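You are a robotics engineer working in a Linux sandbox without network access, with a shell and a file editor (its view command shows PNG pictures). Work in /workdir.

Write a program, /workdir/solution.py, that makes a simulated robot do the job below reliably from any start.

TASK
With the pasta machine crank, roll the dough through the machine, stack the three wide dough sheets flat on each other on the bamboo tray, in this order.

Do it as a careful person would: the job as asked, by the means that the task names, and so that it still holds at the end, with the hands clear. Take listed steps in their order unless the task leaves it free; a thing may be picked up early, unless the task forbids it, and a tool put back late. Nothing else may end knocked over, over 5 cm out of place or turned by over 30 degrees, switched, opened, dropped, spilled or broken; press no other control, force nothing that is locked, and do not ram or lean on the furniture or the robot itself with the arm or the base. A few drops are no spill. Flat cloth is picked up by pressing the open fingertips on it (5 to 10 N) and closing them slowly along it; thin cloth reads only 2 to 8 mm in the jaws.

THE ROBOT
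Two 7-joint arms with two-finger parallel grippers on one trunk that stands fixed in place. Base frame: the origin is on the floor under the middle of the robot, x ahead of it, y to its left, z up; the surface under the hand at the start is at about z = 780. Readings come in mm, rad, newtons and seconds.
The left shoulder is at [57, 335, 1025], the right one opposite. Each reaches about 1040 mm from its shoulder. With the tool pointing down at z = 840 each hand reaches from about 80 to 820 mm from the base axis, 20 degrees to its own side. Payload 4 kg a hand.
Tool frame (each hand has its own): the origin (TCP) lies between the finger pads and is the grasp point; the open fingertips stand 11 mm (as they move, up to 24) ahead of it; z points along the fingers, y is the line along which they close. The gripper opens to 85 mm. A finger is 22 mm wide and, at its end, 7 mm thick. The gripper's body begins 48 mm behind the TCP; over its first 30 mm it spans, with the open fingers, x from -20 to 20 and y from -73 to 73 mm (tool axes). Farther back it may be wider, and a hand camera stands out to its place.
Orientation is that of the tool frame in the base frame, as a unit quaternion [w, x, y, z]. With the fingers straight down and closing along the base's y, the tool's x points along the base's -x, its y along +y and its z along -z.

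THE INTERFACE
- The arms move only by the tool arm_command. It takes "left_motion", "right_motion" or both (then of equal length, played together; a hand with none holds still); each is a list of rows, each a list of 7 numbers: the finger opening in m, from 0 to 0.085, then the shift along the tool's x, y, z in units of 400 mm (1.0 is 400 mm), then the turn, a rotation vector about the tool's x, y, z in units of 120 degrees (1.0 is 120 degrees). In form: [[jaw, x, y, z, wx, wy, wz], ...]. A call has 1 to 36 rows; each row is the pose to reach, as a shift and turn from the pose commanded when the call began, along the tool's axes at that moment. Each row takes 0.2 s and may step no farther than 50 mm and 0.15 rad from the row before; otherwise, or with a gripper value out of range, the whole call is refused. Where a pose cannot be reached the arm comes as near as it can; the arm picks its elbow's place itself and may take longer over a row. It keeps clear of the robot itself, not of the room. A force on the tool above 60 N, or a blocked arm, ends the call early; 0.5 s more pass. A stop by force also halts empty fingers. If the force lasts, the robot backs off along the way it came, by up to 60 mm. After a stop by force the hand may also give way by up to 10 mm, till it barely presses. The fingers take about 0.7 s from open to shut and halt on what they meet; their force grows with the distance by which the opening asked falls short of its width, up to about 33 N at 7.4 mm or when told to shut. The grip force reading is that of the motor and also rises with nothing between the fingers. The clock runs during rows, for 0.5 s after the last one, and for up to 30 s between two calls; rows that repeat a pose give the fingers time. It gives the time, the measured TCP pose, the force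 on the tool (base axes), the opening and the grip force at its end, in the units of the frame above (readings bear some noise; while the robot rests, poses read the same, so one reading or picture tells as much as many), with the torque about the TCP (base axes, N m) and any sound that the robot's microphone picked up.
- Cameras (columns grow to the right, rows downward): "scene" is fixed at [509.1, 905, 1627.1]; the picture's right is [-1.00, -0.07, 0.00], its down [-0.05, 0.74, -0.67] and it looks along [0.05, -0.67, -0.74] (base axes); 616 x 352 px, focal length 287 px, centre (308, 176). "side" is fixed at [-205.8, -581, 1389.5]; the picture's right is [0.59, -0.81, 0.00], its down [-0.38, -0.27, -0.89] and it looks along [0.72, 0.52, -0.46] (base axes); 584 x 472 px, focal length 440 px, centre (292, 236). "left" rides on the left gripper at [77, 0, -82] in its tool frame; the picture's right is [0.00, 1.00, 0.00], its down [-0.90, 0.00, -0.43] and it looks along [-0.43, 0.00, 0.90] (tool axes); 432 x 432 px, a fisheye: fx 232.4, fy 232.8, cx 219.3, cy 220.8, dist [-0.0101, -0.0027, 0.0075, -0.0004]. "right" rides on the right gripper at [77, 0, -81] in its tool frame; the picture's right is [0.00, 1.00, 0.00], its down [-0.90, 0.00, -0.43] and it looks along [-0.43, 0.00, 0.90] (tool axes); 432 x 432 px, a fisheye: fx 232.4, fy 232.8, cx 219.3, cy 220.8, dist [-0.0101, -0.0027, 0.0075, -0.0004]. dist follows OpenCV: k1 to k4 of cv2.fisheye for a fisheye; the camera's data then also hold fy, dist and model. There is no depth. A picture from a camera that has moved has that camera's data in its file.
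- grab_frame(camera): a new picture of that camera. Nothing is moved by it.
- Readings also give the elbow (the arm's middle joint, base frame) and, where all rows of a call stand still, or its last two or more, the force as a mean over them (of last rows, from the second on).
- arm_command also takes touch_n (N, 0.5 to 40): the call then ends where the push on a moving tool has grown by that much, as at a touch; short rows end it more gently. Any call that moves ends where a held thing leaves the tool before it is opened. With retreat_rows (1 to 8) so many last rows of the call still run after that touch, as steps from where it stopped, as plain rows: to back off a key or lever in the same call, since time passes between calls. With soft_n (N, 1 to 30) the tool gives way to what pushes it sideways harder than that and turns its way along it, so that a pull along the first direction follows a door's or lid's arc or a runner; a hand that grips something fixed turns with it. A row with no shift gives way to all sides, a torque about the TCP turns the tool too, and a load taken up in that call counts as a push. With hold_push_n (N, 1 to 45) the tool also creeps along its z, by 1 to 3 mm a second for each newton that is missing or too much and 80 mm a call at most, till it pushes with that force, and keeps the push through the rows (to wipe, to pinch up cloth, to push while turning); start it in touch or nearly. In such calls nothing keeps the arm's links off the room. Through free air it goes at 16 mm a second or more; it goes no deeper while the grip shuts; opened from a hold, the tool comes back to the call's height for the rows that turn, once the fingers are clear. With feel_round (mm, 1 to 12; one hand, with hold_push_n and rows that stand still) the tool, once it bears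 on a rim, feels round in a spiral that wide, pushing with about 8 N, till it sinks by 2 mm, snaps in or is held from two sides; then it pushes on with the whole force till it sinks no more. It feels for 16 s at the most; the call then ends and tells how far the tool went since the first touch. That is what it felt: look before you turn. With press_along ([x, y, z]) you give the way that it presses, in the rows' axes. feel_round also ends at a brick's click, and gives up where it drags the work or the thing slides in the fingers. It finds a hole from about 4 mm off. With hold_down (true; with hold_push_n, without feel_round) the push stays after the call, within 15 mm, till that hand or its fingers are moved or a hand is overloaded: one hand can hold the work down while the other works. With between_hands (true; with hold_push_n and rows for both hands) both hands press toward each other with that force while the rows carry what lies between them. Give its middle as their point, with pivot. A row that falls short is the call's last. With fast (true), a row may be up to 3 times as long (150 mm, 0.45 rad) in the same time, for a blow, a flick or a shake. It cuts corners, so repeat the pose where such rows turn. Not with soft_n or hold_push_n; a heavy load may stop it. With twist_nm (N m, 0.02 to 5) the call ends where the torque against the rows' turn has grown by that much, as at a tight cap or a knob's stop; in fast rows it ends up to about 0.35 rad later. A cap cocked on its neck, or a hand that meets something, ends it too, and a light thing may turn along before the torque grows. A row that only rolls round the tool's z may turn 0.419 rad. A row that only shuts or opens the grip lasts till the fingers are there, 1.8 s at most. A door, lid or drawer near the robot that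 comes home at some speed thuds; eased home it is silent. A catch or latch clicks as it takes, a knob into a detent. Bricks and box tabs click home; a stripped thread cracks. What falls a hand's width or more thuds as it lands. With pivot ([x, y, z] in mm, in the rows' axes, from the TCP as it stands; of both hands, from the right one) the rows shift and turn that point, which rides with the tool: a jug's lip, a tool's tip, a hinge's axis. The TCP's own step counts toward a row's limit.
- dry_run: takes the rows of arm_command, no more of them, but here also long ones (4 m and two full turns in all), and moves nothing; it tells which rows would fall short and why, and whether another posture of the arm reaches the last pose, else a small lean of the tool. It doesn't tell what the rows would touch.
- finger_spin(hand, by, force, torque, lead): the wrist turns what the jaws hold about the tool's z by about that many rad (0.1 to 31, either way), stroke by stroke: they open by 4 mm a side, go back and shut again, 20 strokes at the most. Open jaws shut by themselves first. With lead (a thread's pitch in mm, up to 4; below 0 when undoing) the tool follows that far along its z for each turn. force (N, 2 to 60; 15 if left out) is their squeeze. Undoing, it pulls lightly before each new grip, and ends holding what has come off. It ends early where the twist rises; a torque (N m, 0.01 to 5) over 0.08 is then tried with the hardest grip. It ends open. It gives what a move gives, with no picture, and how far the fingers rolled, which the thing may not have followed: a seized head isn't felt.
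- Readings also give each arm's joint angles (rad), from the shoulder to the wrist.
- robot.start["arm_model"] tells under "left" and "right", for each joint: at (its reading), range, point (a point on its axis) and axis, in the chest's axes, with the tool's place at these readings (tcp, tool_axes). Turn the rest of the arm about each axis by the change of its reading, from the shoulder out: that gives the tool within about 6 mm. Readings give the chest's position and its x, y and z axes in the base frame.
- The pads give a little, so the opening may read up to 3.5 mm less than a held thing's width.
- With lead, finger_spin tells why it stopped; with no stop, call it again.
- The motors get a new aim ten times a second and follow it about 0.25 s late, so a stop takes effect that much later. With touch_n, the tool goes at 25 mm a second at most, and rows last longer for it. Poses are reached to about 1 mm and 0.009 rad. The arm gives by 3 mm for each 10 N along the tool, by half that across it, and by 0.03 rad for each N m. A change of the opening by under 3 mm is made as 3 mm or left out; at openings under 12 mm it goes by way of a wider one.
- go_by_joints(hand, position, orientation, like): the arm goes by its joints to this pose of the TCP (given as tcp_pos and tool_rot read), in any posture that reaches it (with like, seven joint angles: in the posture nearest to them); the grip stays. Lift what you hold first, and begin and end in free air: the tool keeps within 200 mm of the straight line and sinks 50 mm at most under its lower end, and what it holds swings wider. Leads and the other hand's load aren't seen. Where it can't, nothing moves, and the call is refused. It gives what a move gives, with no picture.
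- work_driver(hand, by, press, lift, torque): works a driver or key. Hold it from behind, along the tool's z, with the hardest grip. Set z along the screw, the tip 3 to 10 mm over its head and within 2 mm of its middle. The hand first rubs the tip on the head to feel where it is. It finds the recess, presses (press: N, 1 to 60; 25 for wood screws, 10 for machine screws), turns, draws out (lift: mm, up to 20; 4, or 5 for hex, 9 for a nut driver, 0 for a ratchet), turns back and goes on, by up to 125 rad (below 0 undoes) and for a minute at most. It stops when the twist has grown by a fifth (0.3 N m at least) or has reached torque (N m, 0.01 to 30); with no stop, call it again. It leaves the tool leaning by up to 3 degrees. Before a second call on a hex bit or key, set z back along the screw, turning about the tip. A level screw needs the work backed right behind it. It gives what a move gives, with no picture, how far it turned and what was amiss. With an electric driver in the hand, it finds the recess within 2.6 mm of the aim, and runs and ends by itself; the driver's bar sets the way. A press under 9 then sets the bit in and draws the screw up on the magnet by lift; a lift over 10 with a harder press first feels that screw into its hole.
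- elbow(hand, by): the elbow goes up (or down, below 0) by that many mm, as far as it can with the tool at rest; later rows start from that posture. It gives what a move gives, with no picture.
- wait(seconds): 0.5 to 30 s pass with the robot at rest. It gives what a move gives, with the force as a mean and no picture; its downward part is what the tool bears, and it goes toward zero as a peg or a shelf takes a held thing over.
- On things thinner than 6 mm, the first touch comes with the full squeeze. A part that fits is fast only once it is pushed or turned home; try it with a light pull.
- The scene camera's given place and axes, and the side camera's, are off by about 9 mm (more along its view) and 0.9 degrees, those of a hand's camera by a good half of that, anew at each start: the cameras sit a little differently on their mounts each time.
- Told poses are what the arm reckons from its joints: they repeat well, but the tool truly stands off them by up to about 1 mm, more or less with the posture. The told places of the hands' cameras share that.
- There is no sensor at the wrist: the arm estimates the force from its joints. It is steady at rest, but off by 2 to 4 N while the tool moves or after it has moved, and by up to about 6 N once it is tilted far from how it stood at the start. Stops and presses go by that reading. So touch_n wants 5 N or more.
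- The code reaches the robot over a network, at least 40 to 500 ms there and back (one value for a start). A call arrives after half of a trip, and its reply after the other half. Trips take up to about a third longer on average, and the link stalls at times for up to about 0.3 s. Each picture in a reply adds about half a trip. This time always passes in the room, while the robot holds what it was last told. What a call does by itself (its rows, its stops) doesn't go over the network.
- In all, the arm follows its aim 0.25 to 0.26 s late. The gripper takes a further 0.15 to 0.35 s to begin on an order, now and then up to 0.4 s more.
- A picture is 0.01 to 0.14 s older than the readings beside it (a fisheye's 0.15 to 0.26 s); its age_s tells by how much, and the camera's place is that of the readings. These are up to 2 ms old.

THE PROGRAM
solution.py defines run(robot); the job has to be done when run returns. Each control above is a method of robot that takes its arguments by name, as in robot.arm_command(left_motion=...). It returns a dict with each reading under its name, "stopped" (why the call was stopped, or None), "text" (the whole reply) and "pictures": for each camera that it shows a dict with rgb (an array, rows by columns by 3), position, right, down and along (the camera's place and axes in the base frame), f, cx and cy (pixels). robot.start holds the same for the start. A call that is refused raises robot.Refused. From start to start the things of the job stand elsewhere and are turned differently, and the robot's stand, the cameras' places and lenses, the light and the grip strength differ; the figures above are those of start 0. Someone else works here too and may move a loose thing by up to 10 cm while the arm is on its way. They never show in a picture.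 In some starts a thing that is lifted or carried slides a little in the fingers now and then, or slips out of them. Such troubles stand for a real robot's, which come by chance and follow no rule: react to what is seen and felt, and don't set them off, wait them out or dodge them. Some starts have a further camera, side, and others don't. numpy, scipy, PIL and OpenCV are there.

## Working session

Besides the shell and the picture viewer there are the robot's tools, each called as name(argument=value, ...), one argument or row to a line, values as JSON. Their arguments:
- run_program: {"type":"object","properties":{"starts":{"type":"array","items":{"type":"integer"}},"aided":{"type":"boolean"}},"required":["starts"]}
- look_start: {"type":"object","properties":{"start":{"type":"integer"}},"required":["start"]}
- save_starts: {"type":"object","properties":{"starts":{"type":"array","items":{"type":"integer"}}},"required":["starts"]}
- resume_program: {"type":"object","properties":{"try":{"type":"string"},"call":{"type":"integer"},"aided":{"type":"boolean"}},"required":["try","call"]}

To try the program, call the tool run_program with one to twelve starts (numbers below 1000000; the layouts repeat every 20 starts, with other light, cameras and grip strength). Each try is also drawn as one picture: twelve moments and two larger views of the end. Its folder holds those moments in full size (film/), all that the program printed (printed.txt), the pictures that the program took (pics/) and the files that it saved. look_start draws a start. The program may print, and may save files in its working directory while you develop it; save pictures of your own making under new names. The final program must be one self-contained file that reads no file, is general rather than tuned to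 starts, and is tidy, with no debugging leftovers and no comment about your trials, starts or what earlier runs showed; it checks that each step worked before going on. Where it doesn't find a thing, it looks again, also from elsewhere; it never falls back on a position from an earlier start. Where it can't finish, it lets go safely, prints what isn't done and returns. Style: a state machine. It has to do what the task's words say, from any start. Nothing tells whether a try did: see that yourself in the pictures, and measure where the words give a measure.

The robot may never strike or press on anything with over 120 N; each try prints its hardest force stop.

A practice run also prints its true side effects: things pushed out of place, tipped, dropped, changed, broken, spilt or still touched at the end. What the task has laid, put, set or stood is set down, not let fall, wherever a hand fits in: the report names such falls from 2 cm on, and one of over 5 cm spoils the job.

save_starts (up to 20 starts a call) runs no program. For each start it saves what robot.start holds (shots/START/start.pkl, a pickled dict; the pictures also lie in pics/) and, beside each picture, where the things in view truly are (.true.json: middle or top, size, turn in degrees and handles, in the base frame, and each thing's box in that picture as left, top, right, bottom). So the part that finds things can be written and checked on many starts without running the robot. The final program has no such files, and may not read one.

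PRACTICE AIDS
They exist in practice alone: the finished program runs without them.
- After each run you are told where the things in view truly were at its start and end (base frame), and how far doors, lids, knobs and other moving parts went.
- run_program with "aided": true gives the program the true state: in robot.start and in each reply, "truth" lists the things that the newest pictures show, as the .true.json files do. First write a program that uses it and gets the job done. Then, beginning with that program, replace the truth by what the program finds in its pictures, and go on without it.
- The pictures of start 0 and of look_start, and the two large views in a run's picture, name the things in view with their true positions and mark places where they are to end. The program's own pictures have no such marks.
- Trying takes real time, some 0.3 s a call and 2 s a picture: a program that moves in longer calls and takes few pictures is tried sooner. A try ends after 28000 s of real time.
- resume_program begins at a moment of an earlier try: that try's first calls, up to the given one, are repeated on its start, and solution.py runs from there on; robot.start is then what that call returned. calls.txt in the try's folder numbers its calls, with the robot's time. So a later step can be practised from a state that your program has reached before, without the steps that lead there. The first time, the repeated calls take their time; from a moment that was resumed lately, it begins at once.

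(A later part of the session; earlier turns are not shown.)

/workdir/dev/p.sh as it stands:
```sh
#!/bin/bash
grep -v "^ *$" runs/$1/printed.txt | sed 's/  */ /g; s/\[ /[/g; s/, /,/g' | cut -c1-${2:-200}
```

run_program(
  starts=[40,41,42,44,49,52],
  aided=true,
)

```text
start 40: the program ran to its end; ended at 223 s after 115 calls; force stops 0; side effects: none; picture: runs/025_start40/film.png
truly, at the start (base frame, mm): pasta machine crank middle [503.0, -495.0, 871.0], turned to -0.0 degrees (shut 0.0, open 360.0); flattened dough piece middle [532.0, -547.0, 901.0]; dough sheet middle [804.0, -276.0, 782.0]; dough sheet middle [740.0, -286.0, 782.0]; dough sheet middle [676.0, -285.0, 782.0]; bamboo tray middle [718.0, 457.0, 796.0], turned -88.0 degrees; purple spatula middle [522.0, -296.0, 784.0], turned -151.0 degrees; dough lump middle [616.0, 74.0, 827.0]; floury dough bowl middle [608.0, 58.0, 827.0], turned -90.0 degrees; plain roller middle [566.0, -548.0, 880.0], turned to -0.0 degrees (shut 0.0, open 360.0); left wide noodle roller middle [563.0, -600.0, 887.0], turned to 0.0 degrees (shut 0.0, open 360.0); thickness dial middle [668.0, -536.0, 880.0], turned to 45.0 degrees (shut 0.0, open 270.0); right wide noodle roller middle [562.0, -617.0, 887.0], turned to 0.0 degrees (shut 0.0, open 360.0); left fine noodle roller middle [561.0, -635.0, 887.0], turned to 0.0 degrees (shut 0.0, open 360.0); right fine noodle roller middle [560.0, -652.0, 887.0], turned to 0.0 degrees (shut 0.0, open 360.0); baking powder lid middle [750.0, -585.0, 884.0], turned 100.0 degrees
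truly, at the end (base frame, mm): pasta machine crank middle [503.0, -495.0, 871.0], turned to -0.0 degrees (shut 0.0, open 360.0); flattened dough piece middle [532.0, -547.0, 901.0]; dough sheet middle [801.0, -280.0, 785.0]; dough sheet middle [736.0, -289.0, 785.0]; dough sheet middle [672.0, -285.0, 784.0]; bamboo tray middle [718.0, 457.0, 796.0], turned -88.0 degrees; dough ball middle [864.0, -93.0, 795.0]; dough ball middle [910.0, -85.0, 795.0]; dough ball middle [862.0, -39.0, 795.0]; dough ball middle [909.0, -37.0, 796.0]; dough ball middle [867.0, 9.0, 797.0]; dough ball middle [911.0, 16.0, 796.0]; purple spatula middle [519.0, -298.0, 784.0], turned -151.0 degrees; dough ball middle [811.0, 57.0, 797.0]; dough ball middle [859.0, 54.0, 795.0]; dough lump middle [616.0, 74.0, 827.0]
truly, parts that move: pasta machine crank turns from 0 (shut) to 360 (open) degrees: -0 at the start, -0 to -0 on the way, -0 at the end; plain roller turns from 0 (shut) to 360 (open) degrees: -0 at the start, -0 to -0 on the way, -0 at the end; left wide noodle roller turns from 0 (shut) to 360 (open) degrees: 0 at the start, 0 to 0 on the way, 0 at the end; thickness dial turns from 0 (shut) to 270 (open) degrees: 45 at the start, 45 to 45 on the way, 45 at the end; right wide noodle roller turns from 0 (shut) to 360 (open) degrees: 0 at the start, 0 to 0 on the way, 0 at the end; left fine noodle roller turns from 0 (shut) to 360 (open) degrees: 0 at the start, 0 to 0 on the way, 0 at the end; right fine noodle roller turns from 0 (shut) to 360 (open) degrees: 0 at the start, 0 to 0 on the way, 0 at the end

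start 41: the program ran to its end; ended at 192 s after 105 calls; force stops 0; side effects: none; picture: runs/025_start41/film.png
truly, at the start (base frame, mm): pasta machine crank middle [503.0, -495.0, 871.0], turned to -0.0 degrees (shut 0.0, open 360.0); flattened dough piece middle [532.0, -547.0, 901.0]; dough sheet middle [804.0, -276.0, 782.0]; dough sheet middle [740.0, -286.0, 782.0]; dough sheet middle [676.0, -285.0, 782.0]; bamboo tray middle [636.0, 440.0, 796.0], turned -83.0 degrees; purple spatula middle [522.0, -296.0, 784.0], turned -151.0 degrees; plain roller middle [566.0, -548.0, 880.0], turned to -0.0 degrees (shut 0.0, open 360.0); dough lump middle [616.0, 74.0, 827.0]; floury dough bowl middle [608.0, 58.0, 827.0], turned -90.0 degrees; thickness dial middle [668.0, -536.0, 880.0], turned to 45.0 degrees (shut 0.0, open 270.0); left wide noodle roller middle [563.0, -600.0, 887.0], turned to 0.0 degrees (shut 0.0, open 360.0); right wide noodle roller middle [562.0, -617.0, 887.0], turned to 0.0 degrees (shut 0.0, open 360.0); left fine noodle roller middle [561.0, -635.0, 887.0], turned to 0.0 degrees (shut 0.0, open 360.0); right fine noodle roller middle [560.0, -652.0, 887.0], turned to 0.0 degrees (shut 0.0, open 360.0); baking powder lid middle [750.0, -585.0, 884.0], turned 100.0 degrees
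truly, at the end (base frame, mm): pasta machine crank middle [503.0, -495.0, 871.0], turned to -0.0 degrees (shut 0.0, open 360.0); flattened dough piece middle [532.0, -547.0, 901.0]; dough sheet middle [806.0, -279.0, 786.0]; dough sheet middle [743.0, -286.0, 784.0]; dough sheet middle [672.0, -285.0, 783.0]; bamboo tray middle [636.0, 440.0, 796.0], turned -83.0 degrees; dough ball middle [864.0, -93.0, 795.0]; dough ball middle [910.0, -85.0, 795.0]; dough ball middle [862.0, -39.0, 795.0]; dough ball middle [909.0, -37.0, 796.0]; dough ball middle [867.0, 9.0, 797.0]; dough ball middle [911.0, 16.0, 796.0]; purple spatula middle [517.0, -299.0, 784.0], turned -151.0 degrees; dough ball middle [811.0, 57.0, 797.0]; dough ball middle [859.0, 54.0, 795.0]; dough ball middle [906.0, 64.0, 797.0]
truly, parts that move: pasta machine crank turns from 0 (shut) to 360 (open) degrees: -0 at the start, -0 to -0 on the way, -0 at the end; plain roller turns from 0 (shut) to 360 (open) degrees: -0 at the start, -0 to -0 on the way, -0 at the end; thickness dial turns from 0 (shut) to 270 (open) degrees: 45 at the start, 45 to 45 on the way, 45 at the end; left wide noodle roller turns from 0 (shut) to 360 (open) degrees: 0 at the start, 0 to 0 on the way, 0 at the end; right wide noodle roller turns from 0 (shut) to 360 (open) degrees: 0 at the start, 0 to 0 on the way, 0 at the end; left fine noodle roller turns from 0 (shut) to 360 (open) degrees: 0 at the start, 0 to 0 on the way, 0 at the end; right fine noodle roller turns from 0 (shut) to 360 (open) degrees: 0 at the start, 0 to 0 on the way, 0 at the end

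start 42: the program ran to its end; ended at 178 s after 110 calls; force stops 0; side effects: none; picture: runs/025_start42/film.png
truly, at the start (base frame, mm): pasta machine crank middle [503.0, -495.0, 871.0], turned to -0.0 degrees (shut 0.0, open 360.0); flattened dough piece middle [532.0, -547.0, 901.0]; dough sheet middle [804.0, -276.0, 782.0]; dough sheet middle [740.0, -286.0, 782.0]; dough sheet middle [676.0, -285.0, 782.0]; bamboo tray middle [645.0, 463.0, 796.0], turned -94.0 degrees; dough lump middle [616.0, 74.0, 827.0]; floury dough bowl middle [608.0, 58.0, 827.0], turned -90.0 degrees; purple spatula middle [522.0, -296.0, 784.0], turned -151.0 degrees; plain roller middle [566.0, -548.0, 880.0], turned to -0.0 degrees (shut 0.0, open 360.0); left wide noodle roller middle [563.0, -600.0, 887.0], turned to 0.0 degrees (shut 0.0, open 360.0); thickness dial middle [668.0, -536.0, 880.0], turned to 45.0 degrees (shut 0.0, open 270.0); right wide noodle roller middle [562.0, -617.0, 887.0], turned to 0.0 degrees (shut 0.0, open 360.0); left fine noodle roller middle [561.0, -635.0, 887.0], turned to 0.0 degrees (shut 0.0, open 360.0); right fine noodle roller middle [560.0, -652.0, 887.0], turned to 0.0 degrees (shut 0.0, open 360.0); dough ball middle [797.0, 105.0, 797.0]
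truly, at the end (base frame, mm): pasta machine crank middle [503.0, -495.0, 871.0], turned to -0.0 degrees (shut 0.0, open 360.0); flattened dough piece middle [532.0, -547.0, 901.0]; dough sheet middle [806.0, -274.0, 785.0]; dough sheet middle [739.0, -284.0, 785.0]; dough sheet middle [672.0, -285.0, 783.0]; bamboo tray middle [645.0, 463.0, 796.0], turned -94.0 degrees; dough ball middle [864.0, -93.0, 795.0]; dough ball middle [910.0, -85.0, 795.0]; dough ball middle [862.0, -39.0, 795.0]; dough ball middle [909.0, -37.0, 796.0]; dough ball middle [867.0, 9.0, 797.0]; dough ball middle [911.0, 16.0, 796.0]; purple spatula middle [517.0, -298.0, 784.0], turned -153.0 degrees; dough lump middle [616.0, 74.0, 827.0]; floury dough bowl middle [608.0, 58.0, 827.0], turned -90.0 degrees; dough ball middle [811.0, 57.0, 797.0]
truly, parts that move: pasta machine crank turns from 0 (shut) to 360 (open) degrees: -0 at the start, -0 to -0 on the way, -0 at the end; plain roller turns from 0 (shut) to 360 (open) degrees: -0 at the start, -0 to -0 on the way, -0 at the end; left wide noodle roller turns from 0 (shut) to 360 (open) degrees: 0 at the start, 0 to 0 on the way, 0 at the end; thickness dial turns from 0 (shut) to 270 (open) degrees: 45 at the start, 45 to 45 on the way, 45 at the end; right wide noodle roller turns from 0 (shut) to 360 (open) degrees: 0 at the start, 0 to 0 on the way, 0 at the end; left fine noodle roller turns from 0 (shut) to 360 (open) degrees: 0 at the start, 0 to 0 on the way, 0 at the end; right fine noodle roller turns from 0 (shut) to 360 (open) degrees: 0 at the start, 0 to 0 on the way, 0 at the end

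start 44: the program ran to its end; ended at 197 s after 115 calls; force stops 0; side effects: none; picture: runs/025_start44/film.png
truly, at the start (base frame, mm): pasta machine crank middle [503.0, -495.0, 871.0], turned to -0.0 degrees (shut 0.0, open 360.0); flattened dough piece middle [532.0, -547.0, 901.0]; dough sheet middle [804.0, -276.0, 782.0]; dough sheet middle [740.0, -286.0, 782.0]; dough sheet middle [676.0, -285.0, 782.0]; bamboo tray middle [722.0, 445.0, 796.0], turned -85.0 degrees; purple spatula middle [522.0, -296.0, 784.0], turned -151.0 degrees; plain roller middle [566.0, -548.0, 880.0], turned to -0.0 degrees (shut 0.0, open 360.0); dough lump middle [616.0, 74.0, 827.0]; floury dough bowl middle [608.0, 58.0, 827.0], turned -90.0 degrees; thickness dial middle [668.0, -536.0, 880.0], turned to 45.0 degrees (shut 0.0, open 270.0); left wide noodle roller middle [563.0, -600.0, 887.0], turned to 0.0 degrees (shut 0.0, open 360.0); right wide noodle roller middle [562.0, -617.0, 887.0], turned to 0.0 degrees (shut 0.0, open 360.0); left fine noodle roller middle [561.0, -635.0, 887.0], turned to 0.0 degrees (shut 0.0, open 360.0); right fine noodle roller middle [560.0, -652.0, 887.0], turned to 0.0 degrees (shut 0.0, open 360.0); baking powder lid middle [750.0, -585.0, 884.0], turned 100.0 degrees
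truly, at the end (base frame, mm): pasta machine crank middle [503.0, -495.0, 871.0], turned to -0.0 degrees (shut 0.0, open 360.0); flattened dough piece middle [532.0, -547.0, 901.0]; dough sheet middle [805.0, -273.0, 785.0]; dough sheet middle [737.0, -284.0, 786.0]; dough sheet middle [674.0, -287.0, 784.0]; bamboo tray middle [722.0, 445.0, 796.0], turned -85.0 degrees; dough ball middle [864.0, -93.0, 795.0]; dough ball middle [910.0, -85.0, 795.0]; dough ball middle [862.0, -39.0, 795.0]; dough ball middle [909.0, -37.0, 796.0]; dough ball middle [867.0, 9.0, 797.0]; dough ball middle [911.0, 16.0, 796.0]; purple spatula middle [519.0, -297.0, 784.0], turned -151.0 degrees; dough ball middle [811.0, 57.0, 797.0]; dough ball middle [859.0, 54.0, 795.0]; dough ball middle [906.0, 64.0, 797.0]
truly, parts that move: pasta machine crank turns from 0 (shut) to 360 (open) degrees: -0 at the start, -0 to -0 on the way, -0 at the end; plain roller turns from 0 (shut) to 360 (open) degrees: -0 at the start, -0 to -0 on the way, -0 at the end; thickness dial turns from 0 (shut) to 270 (open) degrees: 45 at the start, 45 to 45 on the way, 45 at the end; left wide noodle roller turns from 0 (shut) to 360 (open) degrees: 0 at the start, 0 to 0 on the way, 0 at the end; right wide noodle roller turns from 0 (shut) to 360 (open) degrees: 0 at the start, 0 to 0 on the way, 0 at the end; left fine noodle roller turns from 0 (shut) to 360 (open) degrees: 0 at the start, 0 to 0 on the way, 0 at the end; right fine noodle roller turns from 0 (shut) to 360 (open) degrees: 0 at the start, 0 to 0 on the way, 0 at the end

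start 49: the program ran to its end; ended at 129 s after 74 calls; force stops 0; side effects: dough sheet is still touched; picture: runs/025_start49/film.png
truly, at the start (base frame, mm): pasta machine crank middle [503.0, -395.0, 871.0], turned to -0.0 degrees (shut 0.0, open 360.0); flattened dough piece middle [532.0, -447.0, 901.0]; dough sheet middle [804.0, -176.0, 782.0]; dough sheet middle [740.0, -186.0, 782.0]; dough sheet middle [676.0, -185.0, 782.0]; bamboo tray middle [672.0, 536.0, 796.0], turned -86.0 degrees; floury dough bowl middle [608.0, 158.0, 827.0], turned -90.0 degrees; dough lump middle [616.0, 174.0, 827.0]; purple spatula middle [522.0, -196.0, 784.0], turned -151.0 degrees; plain roller middle [566.0, -448.0, 880.0], turned to -0.0 degrees (shut 0.0, open 360.0); thickness dial middle [668.0, -436.0, 880.0], turned to 45.0 degrees (shut 0.0, open 270.0)
truly, at the end (base frame, mm): pasta machine crank middle [503.0, -395.0, 871.0], turned to -0.0 degrees (shut 0.0, open 360.0); flattened dough piece middle [532.0, -447.0, 901.0]; dough sheet middle [805.0, -170.0, 783.0]; dough sheet middle [740.0, -180.0, 784.0]; dough sheet middle [676.0, -190.0, 801.0]; bamboo tray middle [672.0, 536.0, 796.0], turned -86.0 degrees; purple spatula middle [516.0, -199.0, 784.0], turned -154.0 degrees; dough ball middle [864.0, 7.0, 795.0]; dough ball middle [862.0, 61.0, 795.0]; dough ball middle [910.0, 15.0, 795.0]; thickness dial middle [668.0, -436.0, 880.0], turned to 45.0 degrees (shut 0.0, open 270.0); floury dough bowl middle [608.0, 158.0, 827.0], turned -90.0 degrees; dough ball middle [909.0, 63.0, 796.0]; dough lump middle [616.0, 174.0, 827.0]; dried celery packet middle [771.0, -432.0, 807.0]; dough ball middle [867.0, 109.0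, 797.0]
truly, parts that move: pasta machine crank turns from 0 (shut) to 360 (open) degrees: -0 at the start, -0 to -0 on the way, -0 at the end; plain roller turns from 0 (shut) to 360 (open) degrees: -0 at the start, -0 to -0 on the way, -0 at the end; thickness dial turns from 0 (shut) to 270 (open) degrees: 45 at the start, 45 to 45 on the way, 45 at the end; right wide noodle roller turns from 0 (shut) to 360 (open) degrees: 0 at the start, 0 to 0 on the way, 0 at the end; left fine noodle roller turns from 0 (shut) to 360 (open) degrees: 0 at the start, 0 to 0 on the way, 0 at the end; right fine noodle roller turns from 0 (shut) to 360 (open) degrees: 0 at the start, 0 to 0 on the way, 0 at the end

start 52: the program ran to its end; ended at 193 s after 115 calls; force stops 0; side effects: dough sheet is still touched; picture: runs/025_start52/film.png
truly, at the start (base frame, mm): pasta machine crank middle [503.0, -495.0, 871.0], turned to -0.0 degrees (shut 0.0, open 360.0); flattened dough piece middle [532.0, -547.0, 901.0]; dough sheet middle [804.0, -276.0, 782.0]; dough sheet middle [740.0, -286.0, 782.0]; dough sheet middle [676.0, -285.0, 782.0]; bamboo tray middle [695.0, 449.0, 796.0], turned -97.0 degrees; dough lump middle [616.0, 74.0, 827.0]; floury dough bowl middle [608.0, 58.0, 827.0], turned -90.0 degrees; purple spatula middle [522.0, -296.0, 784.0], turned -151.0 degrees; dough ball middle [797.0, 105.0, 797.0]; dough ball middle [811.0, 57.0, 797.0]; rested dough strip middle [804.0, 294.0, 791.0], its own corners [[724.0, 322.0, 791.0], [720.0, 294.0, 791.0], [884.0, 267.0, 790.0], [888.0, 296.0, 791.0]], 100% lying open; dough ball middle [853.0, 111.0, 796.0]; rested dough strip middle [819.0, 331.0, 791.0], its own corners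 [[747.0, 353.0, 790.0], [744.0, 328.0, 790.0], [892.0, 309.0, 790.0], [895.0, 335.0, 790.0]], 100% lying open; rested dough strip middle [809.0, 370.0, 791.0], its own corners [[722.0, 395.0, 790.0], [720.0, 365.0, 791.0], [896.0, 346.0, 791.0], [898.0, 377.0, 791.0]], 100% lying open; dough ball middle [859.0, 54.0, 795.0]
truly, at the end (base frame, mm): pasta machine crank middle [503.0, -495.0, 871.0], turned to -0.0 degrees (shut 0.0, open 360.0); flattened dough piece middle [532.0, -547.0, 901.0]; dough sheet middle [803.0, -268.0, 799.0]; dough sheet middle [739.0, -286.0, 784.0]; dough sheet middle [672.0, -285.0, 783.0]; bamboo tray middle [695.0, 449.0, 796.0], turned -97.0 degrees; dough ball middle [864.0, -93.0, 795.0]; dough ball middle [910.0, -85.0, 795.0]; dough ball middle [862.0, -39.0, 795.0]; dough ball middle [909.0, -37.0, 796.0]; dough lump middle [616.0, 74.0, 827.0]; floury dough bowl middle [608.0, 58.0, 827.0], turned -90.0 degrees; dough ball middle [867.0, 9.0, 797.0]; dough ball middle [911.0, 16.0, 796.0]; purple spatula middle [519.0, -298.0, 784.0], turned -151.0 degrees; dough ball middle [811.0, 57.0, 797.0]
truly, parts that move: pasta machine crank turns from 0 (shut) to 360 (open) degrees: -0 at the start, -0 to -0 on the way, -0 at the end; thickness dial turns from 0 (shut) to 270 (open) degrees: 45 at the start, 45 to 45 on the way, 45 at the end; plain roller turns from 0 (shut) to 360 (open) degrees: -0 at the start, -0 to -0 on the way, -0 at the end; right wide noodle roller turns from 0 (shut) to 360 (open) degrees: 0 at the start, 0 to 0 on the way, 0 at the end; left fine noodle roller turns from 0 (shut) to 360 (open) degrees: 0 at the start, 0 to 0 on the way, 0 at the end; right fine noodle roller turns from 0 (shut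) to 360 (open) degrees: 0 at the start, 0 to 0 on the way, 0 at the end
```

```bash
cd /workdir; for d in runs/025_*; do bash dev/p.sh ${d#runs/} 400 | cat -n | sed "s/^ *\([0-9]\)\t\(V.\)/\2 ${d#runs/025_start}.\1/"; done | sort
```

```text
V0 40.5 5.3/2.1 [5.2]3.6/3.8 | 3.2/3.0 3.2/2.7 3.2/2.4 3.2/2.4 3.2/2.7 3.2/2.5 
V0 41.5 4.8/2.8 [5.2]3.2/6.0 << row 8 the held thing left the tool; t>> | 6.1/0.1 LOST 
V0 42.1 5.2/1.7 [5.2]4.8/0.0 | 4.8/0.2 4.8/1.2 4.8/0.1 4.8/0.8 4.8/0.4 4.8/0.3 
V0 44.6 5.5/0.3 [5.2]4.4/1.2 | 4.4/1.1 4.4/0.7 4.4/0.4 4.4/0.2 4.4/0.8 4.4/0.5 
V0 49.4 4.8/1.5 [5.2]3.5/4.3 << row 11 the held thing left the tool; t>> | 0.0/4.3 LOST STUCK
V0 52.3 7.6/0.6 [5.2]4.3/2.6 | 4.1/2.0 4.1/1.6 4.1/1.9 4.1/1.6 4.1/1.4 4.1/2.1 
V1 40.6 5.3/1.0 [5.2]3.6/4.9 | 3.6/1.8 3.6/1.6 3.6/2.3 3.6/1.7 3.6/1.8 3.6/2.1 
V1 41.6 6.1/0.9 [5.2]3.2/4.7 | 4.8/0.3 4.8/0.5 4.8/0.5 4.8/0.5 4.8/0.6 4.8/0.5 
V1 42.2 4.8/1.7 [5.2]3.6/4.9 | 3.6/1.4 3.6/1.6 3.6/1.4 3.6/1.6 3.6/1.4 3.6/1.5 
V1 44.1 4.4/1.6 [5.2]3.7/2.8 | 3.7/1.8 3.7/2.0 3.7/1.8 3.7/1.7 3.7/1.8 3.7/1.3 
V1 52.4 7.3/1.4 [5.2]5.1/1.7 | 4.3/0.8 4.3/0.9 4.3/0.6 4.3/0.9 4.3/0.6 4.3/0.6 
V2 40.1 6.0/1.2 (5.8)4.4/2.4 (4.8)3.2/3.7 | 3.2/2.3 3.2/3.0 3.2/2.6 3.2/2.9 3.2/2.5 3.2/2.6 
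V2 41.1 6.4/1.1 (5.8)3.5/3.5 (4.8)4.5/0.0 << row 9 the held thing left the tool; t>> | 4.5/0.1 LOST 
V2 42.3 7.6/0.3 (5.8)5.6/0.0 (4.8)3.6/0.4 | 4.0/0.6 4.0/0.7 4.0/0.7 4.0/1.2 4.0/1.0 4.0/1.2 
V2 44.2 6.4/1.0 (5.8)4.4/3.8 (4.8)3.7/4.5 | 3.2/3.0 3.2/2.9 3.2/3.2 3.2/3.1 3.2/2.9 3.2/3.6 
V2 52.5 7.3/0.8 (5.8)5.1/2.9 (4.8)5.1/2.6 | 4.9/1.3 4.9/0.6 4.9/1.0 4.9/0.2 4.9/1.1 4.9/0.7 
V3 40.2 5.3/1.5 [6.6]6.5/0.1 [5.6]3.6/3.0 [4.6]5.6/0.0 | 3.6/1.7 3.6/1.5 3.6/1.3 3.6/1.6 3.6/1.2 3.6/1.2 
V3 41.2 6.1/1.8 [6.6]3.8/4.4 [5.6]3.5/3.2 [4.6]2.9/5.6 | 2.9/5.5 2.9/4.9 2.9/4.9 2.9/5.2 2.9/5.6 2.9/4.9 
V3 42.4 4.8/2.2 [6.6]4.4/3.0 [5.6]3.2/6.0 [4.6]2.8/7.4 << row 7 the held thing left the tool; t>> | 0.0/8.8 LOST 
V3 44.3 6.0/1.1 [6.6]4.4/2.3 [5.6]3.9/3.4 [4.6]3.9/2.4 | 3.9/1.4 3.9/1.6 3.9/1.4 3.9/1.4 3.9/1.2 3.9/1.8 
V3 49.1 5.3/1.3 [6.6]2.4/9.2 [5.6]5.5/0.2 [4.6]4.0/0.4 | 4.0/0.3 4.0/1.4 4.0/0.2 4.0/0.2 4.0/0.2 4.0/0.8 
V3 52.6 8.1/0.7 [6.6]6.8/0.0 [5.6]4.9/0.9 [4.6]4.9/0.9 | 4.3/0.4 4.9/0.8 4.9/0.0 4.3/0.4 4.3/0.2 4.3/0.7 STUCK
V4 40.3 5.6/0.3 [6.0]3.6/3.1 [4.6]4.1/2.4 [3.6]3.6/0.2 [2.8]2.7/1.2 | 2.7/1.6 2.7/1.6 2.7/1.7 2.7/1.2 2.7/1.7 2.7/1.6 
V4 41.3 5.8/0.8 [6.0]3.8/3.5 [4.6]3.2/5.1 [3.6]2.9/7.5 [2.8]1.9/11.0 | 1.9/9.9 1.9/10.1 1.9/9.8 1.9/10.5 1.9/10.2 1.9/10.6 
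V4 42.5 5.2/1.8 [6.0]3.6/4.7 [4.6]3.2/6.0 [3.6]2.8/7.4 [2.8]2.4/9.7 | 2.0/9.3 2.0/9.0 2.0/9.8 2.0/8.9 2.0/9.5 2.0/9.2 
V4 44.4 5.5/1.5 [6.0]6.0/1.8 [4.6]2.8/9.0 [3.6]2.8/6.4 [2.8]2.3/10.1 | 2.3/9.4 2.1/9.5 2.1/8.8 2.1/8.9 2.1/9.0 2.1/9.2 
V4 49.2 7.3/1.3 [6.0]4.8/2.0 [4.6]3.3/4.8 [3.6]2.9/6.4 [2.8]2.4/8.3 | 2.0/7.8 2.0/8.0 2.0/7.9 2.0/7.7 2.0/7.5 2.0/8.4 
V4 52.1 7.3/0.7 [6.0]5.7/1.2 [4.6]4.3/2.5 [3.6]3.5/2.6 [2.8]3.2/3.5 | 2.7/2.9 2.7/2.8 2.7/3.0 2.7/3.1 2.7/3.1 2.7/2.7 
V5 40.4 6.8/1.3 (5.8)4.1/3.3 (4.8)3.2/5.5 | 3.2/2.9 3.2/2.7 3.2/2.7 3.2/2.6 3.2/2.7 3.2/2.9 
V5 41.4 6.1/1.5 (5.8)3.5/5.5 (4.8)4.5/2.0 | 3.8/0.8 3.8/0.8 3.8/0.8 3.8/0.5 3.8/0.9 3.8/0.7 
V5 42.6 6.4/1.2 (5.8)4.0/2.7 (4.8)3.6/2.7 | 3.6/2.3 3.6/2.1 3.6/2.2 3.6/2.1 3.6/1.7 3.6/1.6 
V5 44.5 5.5/1.6 (5.8)3.9/3.8 (4.8)4.4/2.3 | 3.9/1.0 3.9/0.7 3.9/1.3 3.9/1.0 3.9/0.9 3.9/1.2 
V5 49.3 6.4/1.2 (5.8)3.5/2.9 (4.8)4.0/2.7 | 3.3/1.4 3.3/1.5 3.3/1.9 3.3/1.5 3.3/1.6 3.3/1.6 
V5 52.2 6.8/1.2 (5.8)5.9/0.5 (4.8)4.3/2.5 | 4.1/1.4 4.1/1.6 4.1/1.9 4.1/1.0 4.1/0.6 4.1/1.5 
```

```bash
cd /workdir && wc -l dev/main.py && ls runs | tail -30
```

```text
767 dev/main.py
018_start13
018_start14
018_start3
018_start4
019_start12
019_start14
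019_start18
019_start5
020_start20
020_start23
020_start27
020_start29
020_start35
020_start38
021_start20
021_start23
022_start43
022_start49
022_start58
023_start43
024_start43
024_start46
024_start49
024_start58
025_start40
025_start41
025_start42
025_start44
025_start49
025_start52
```

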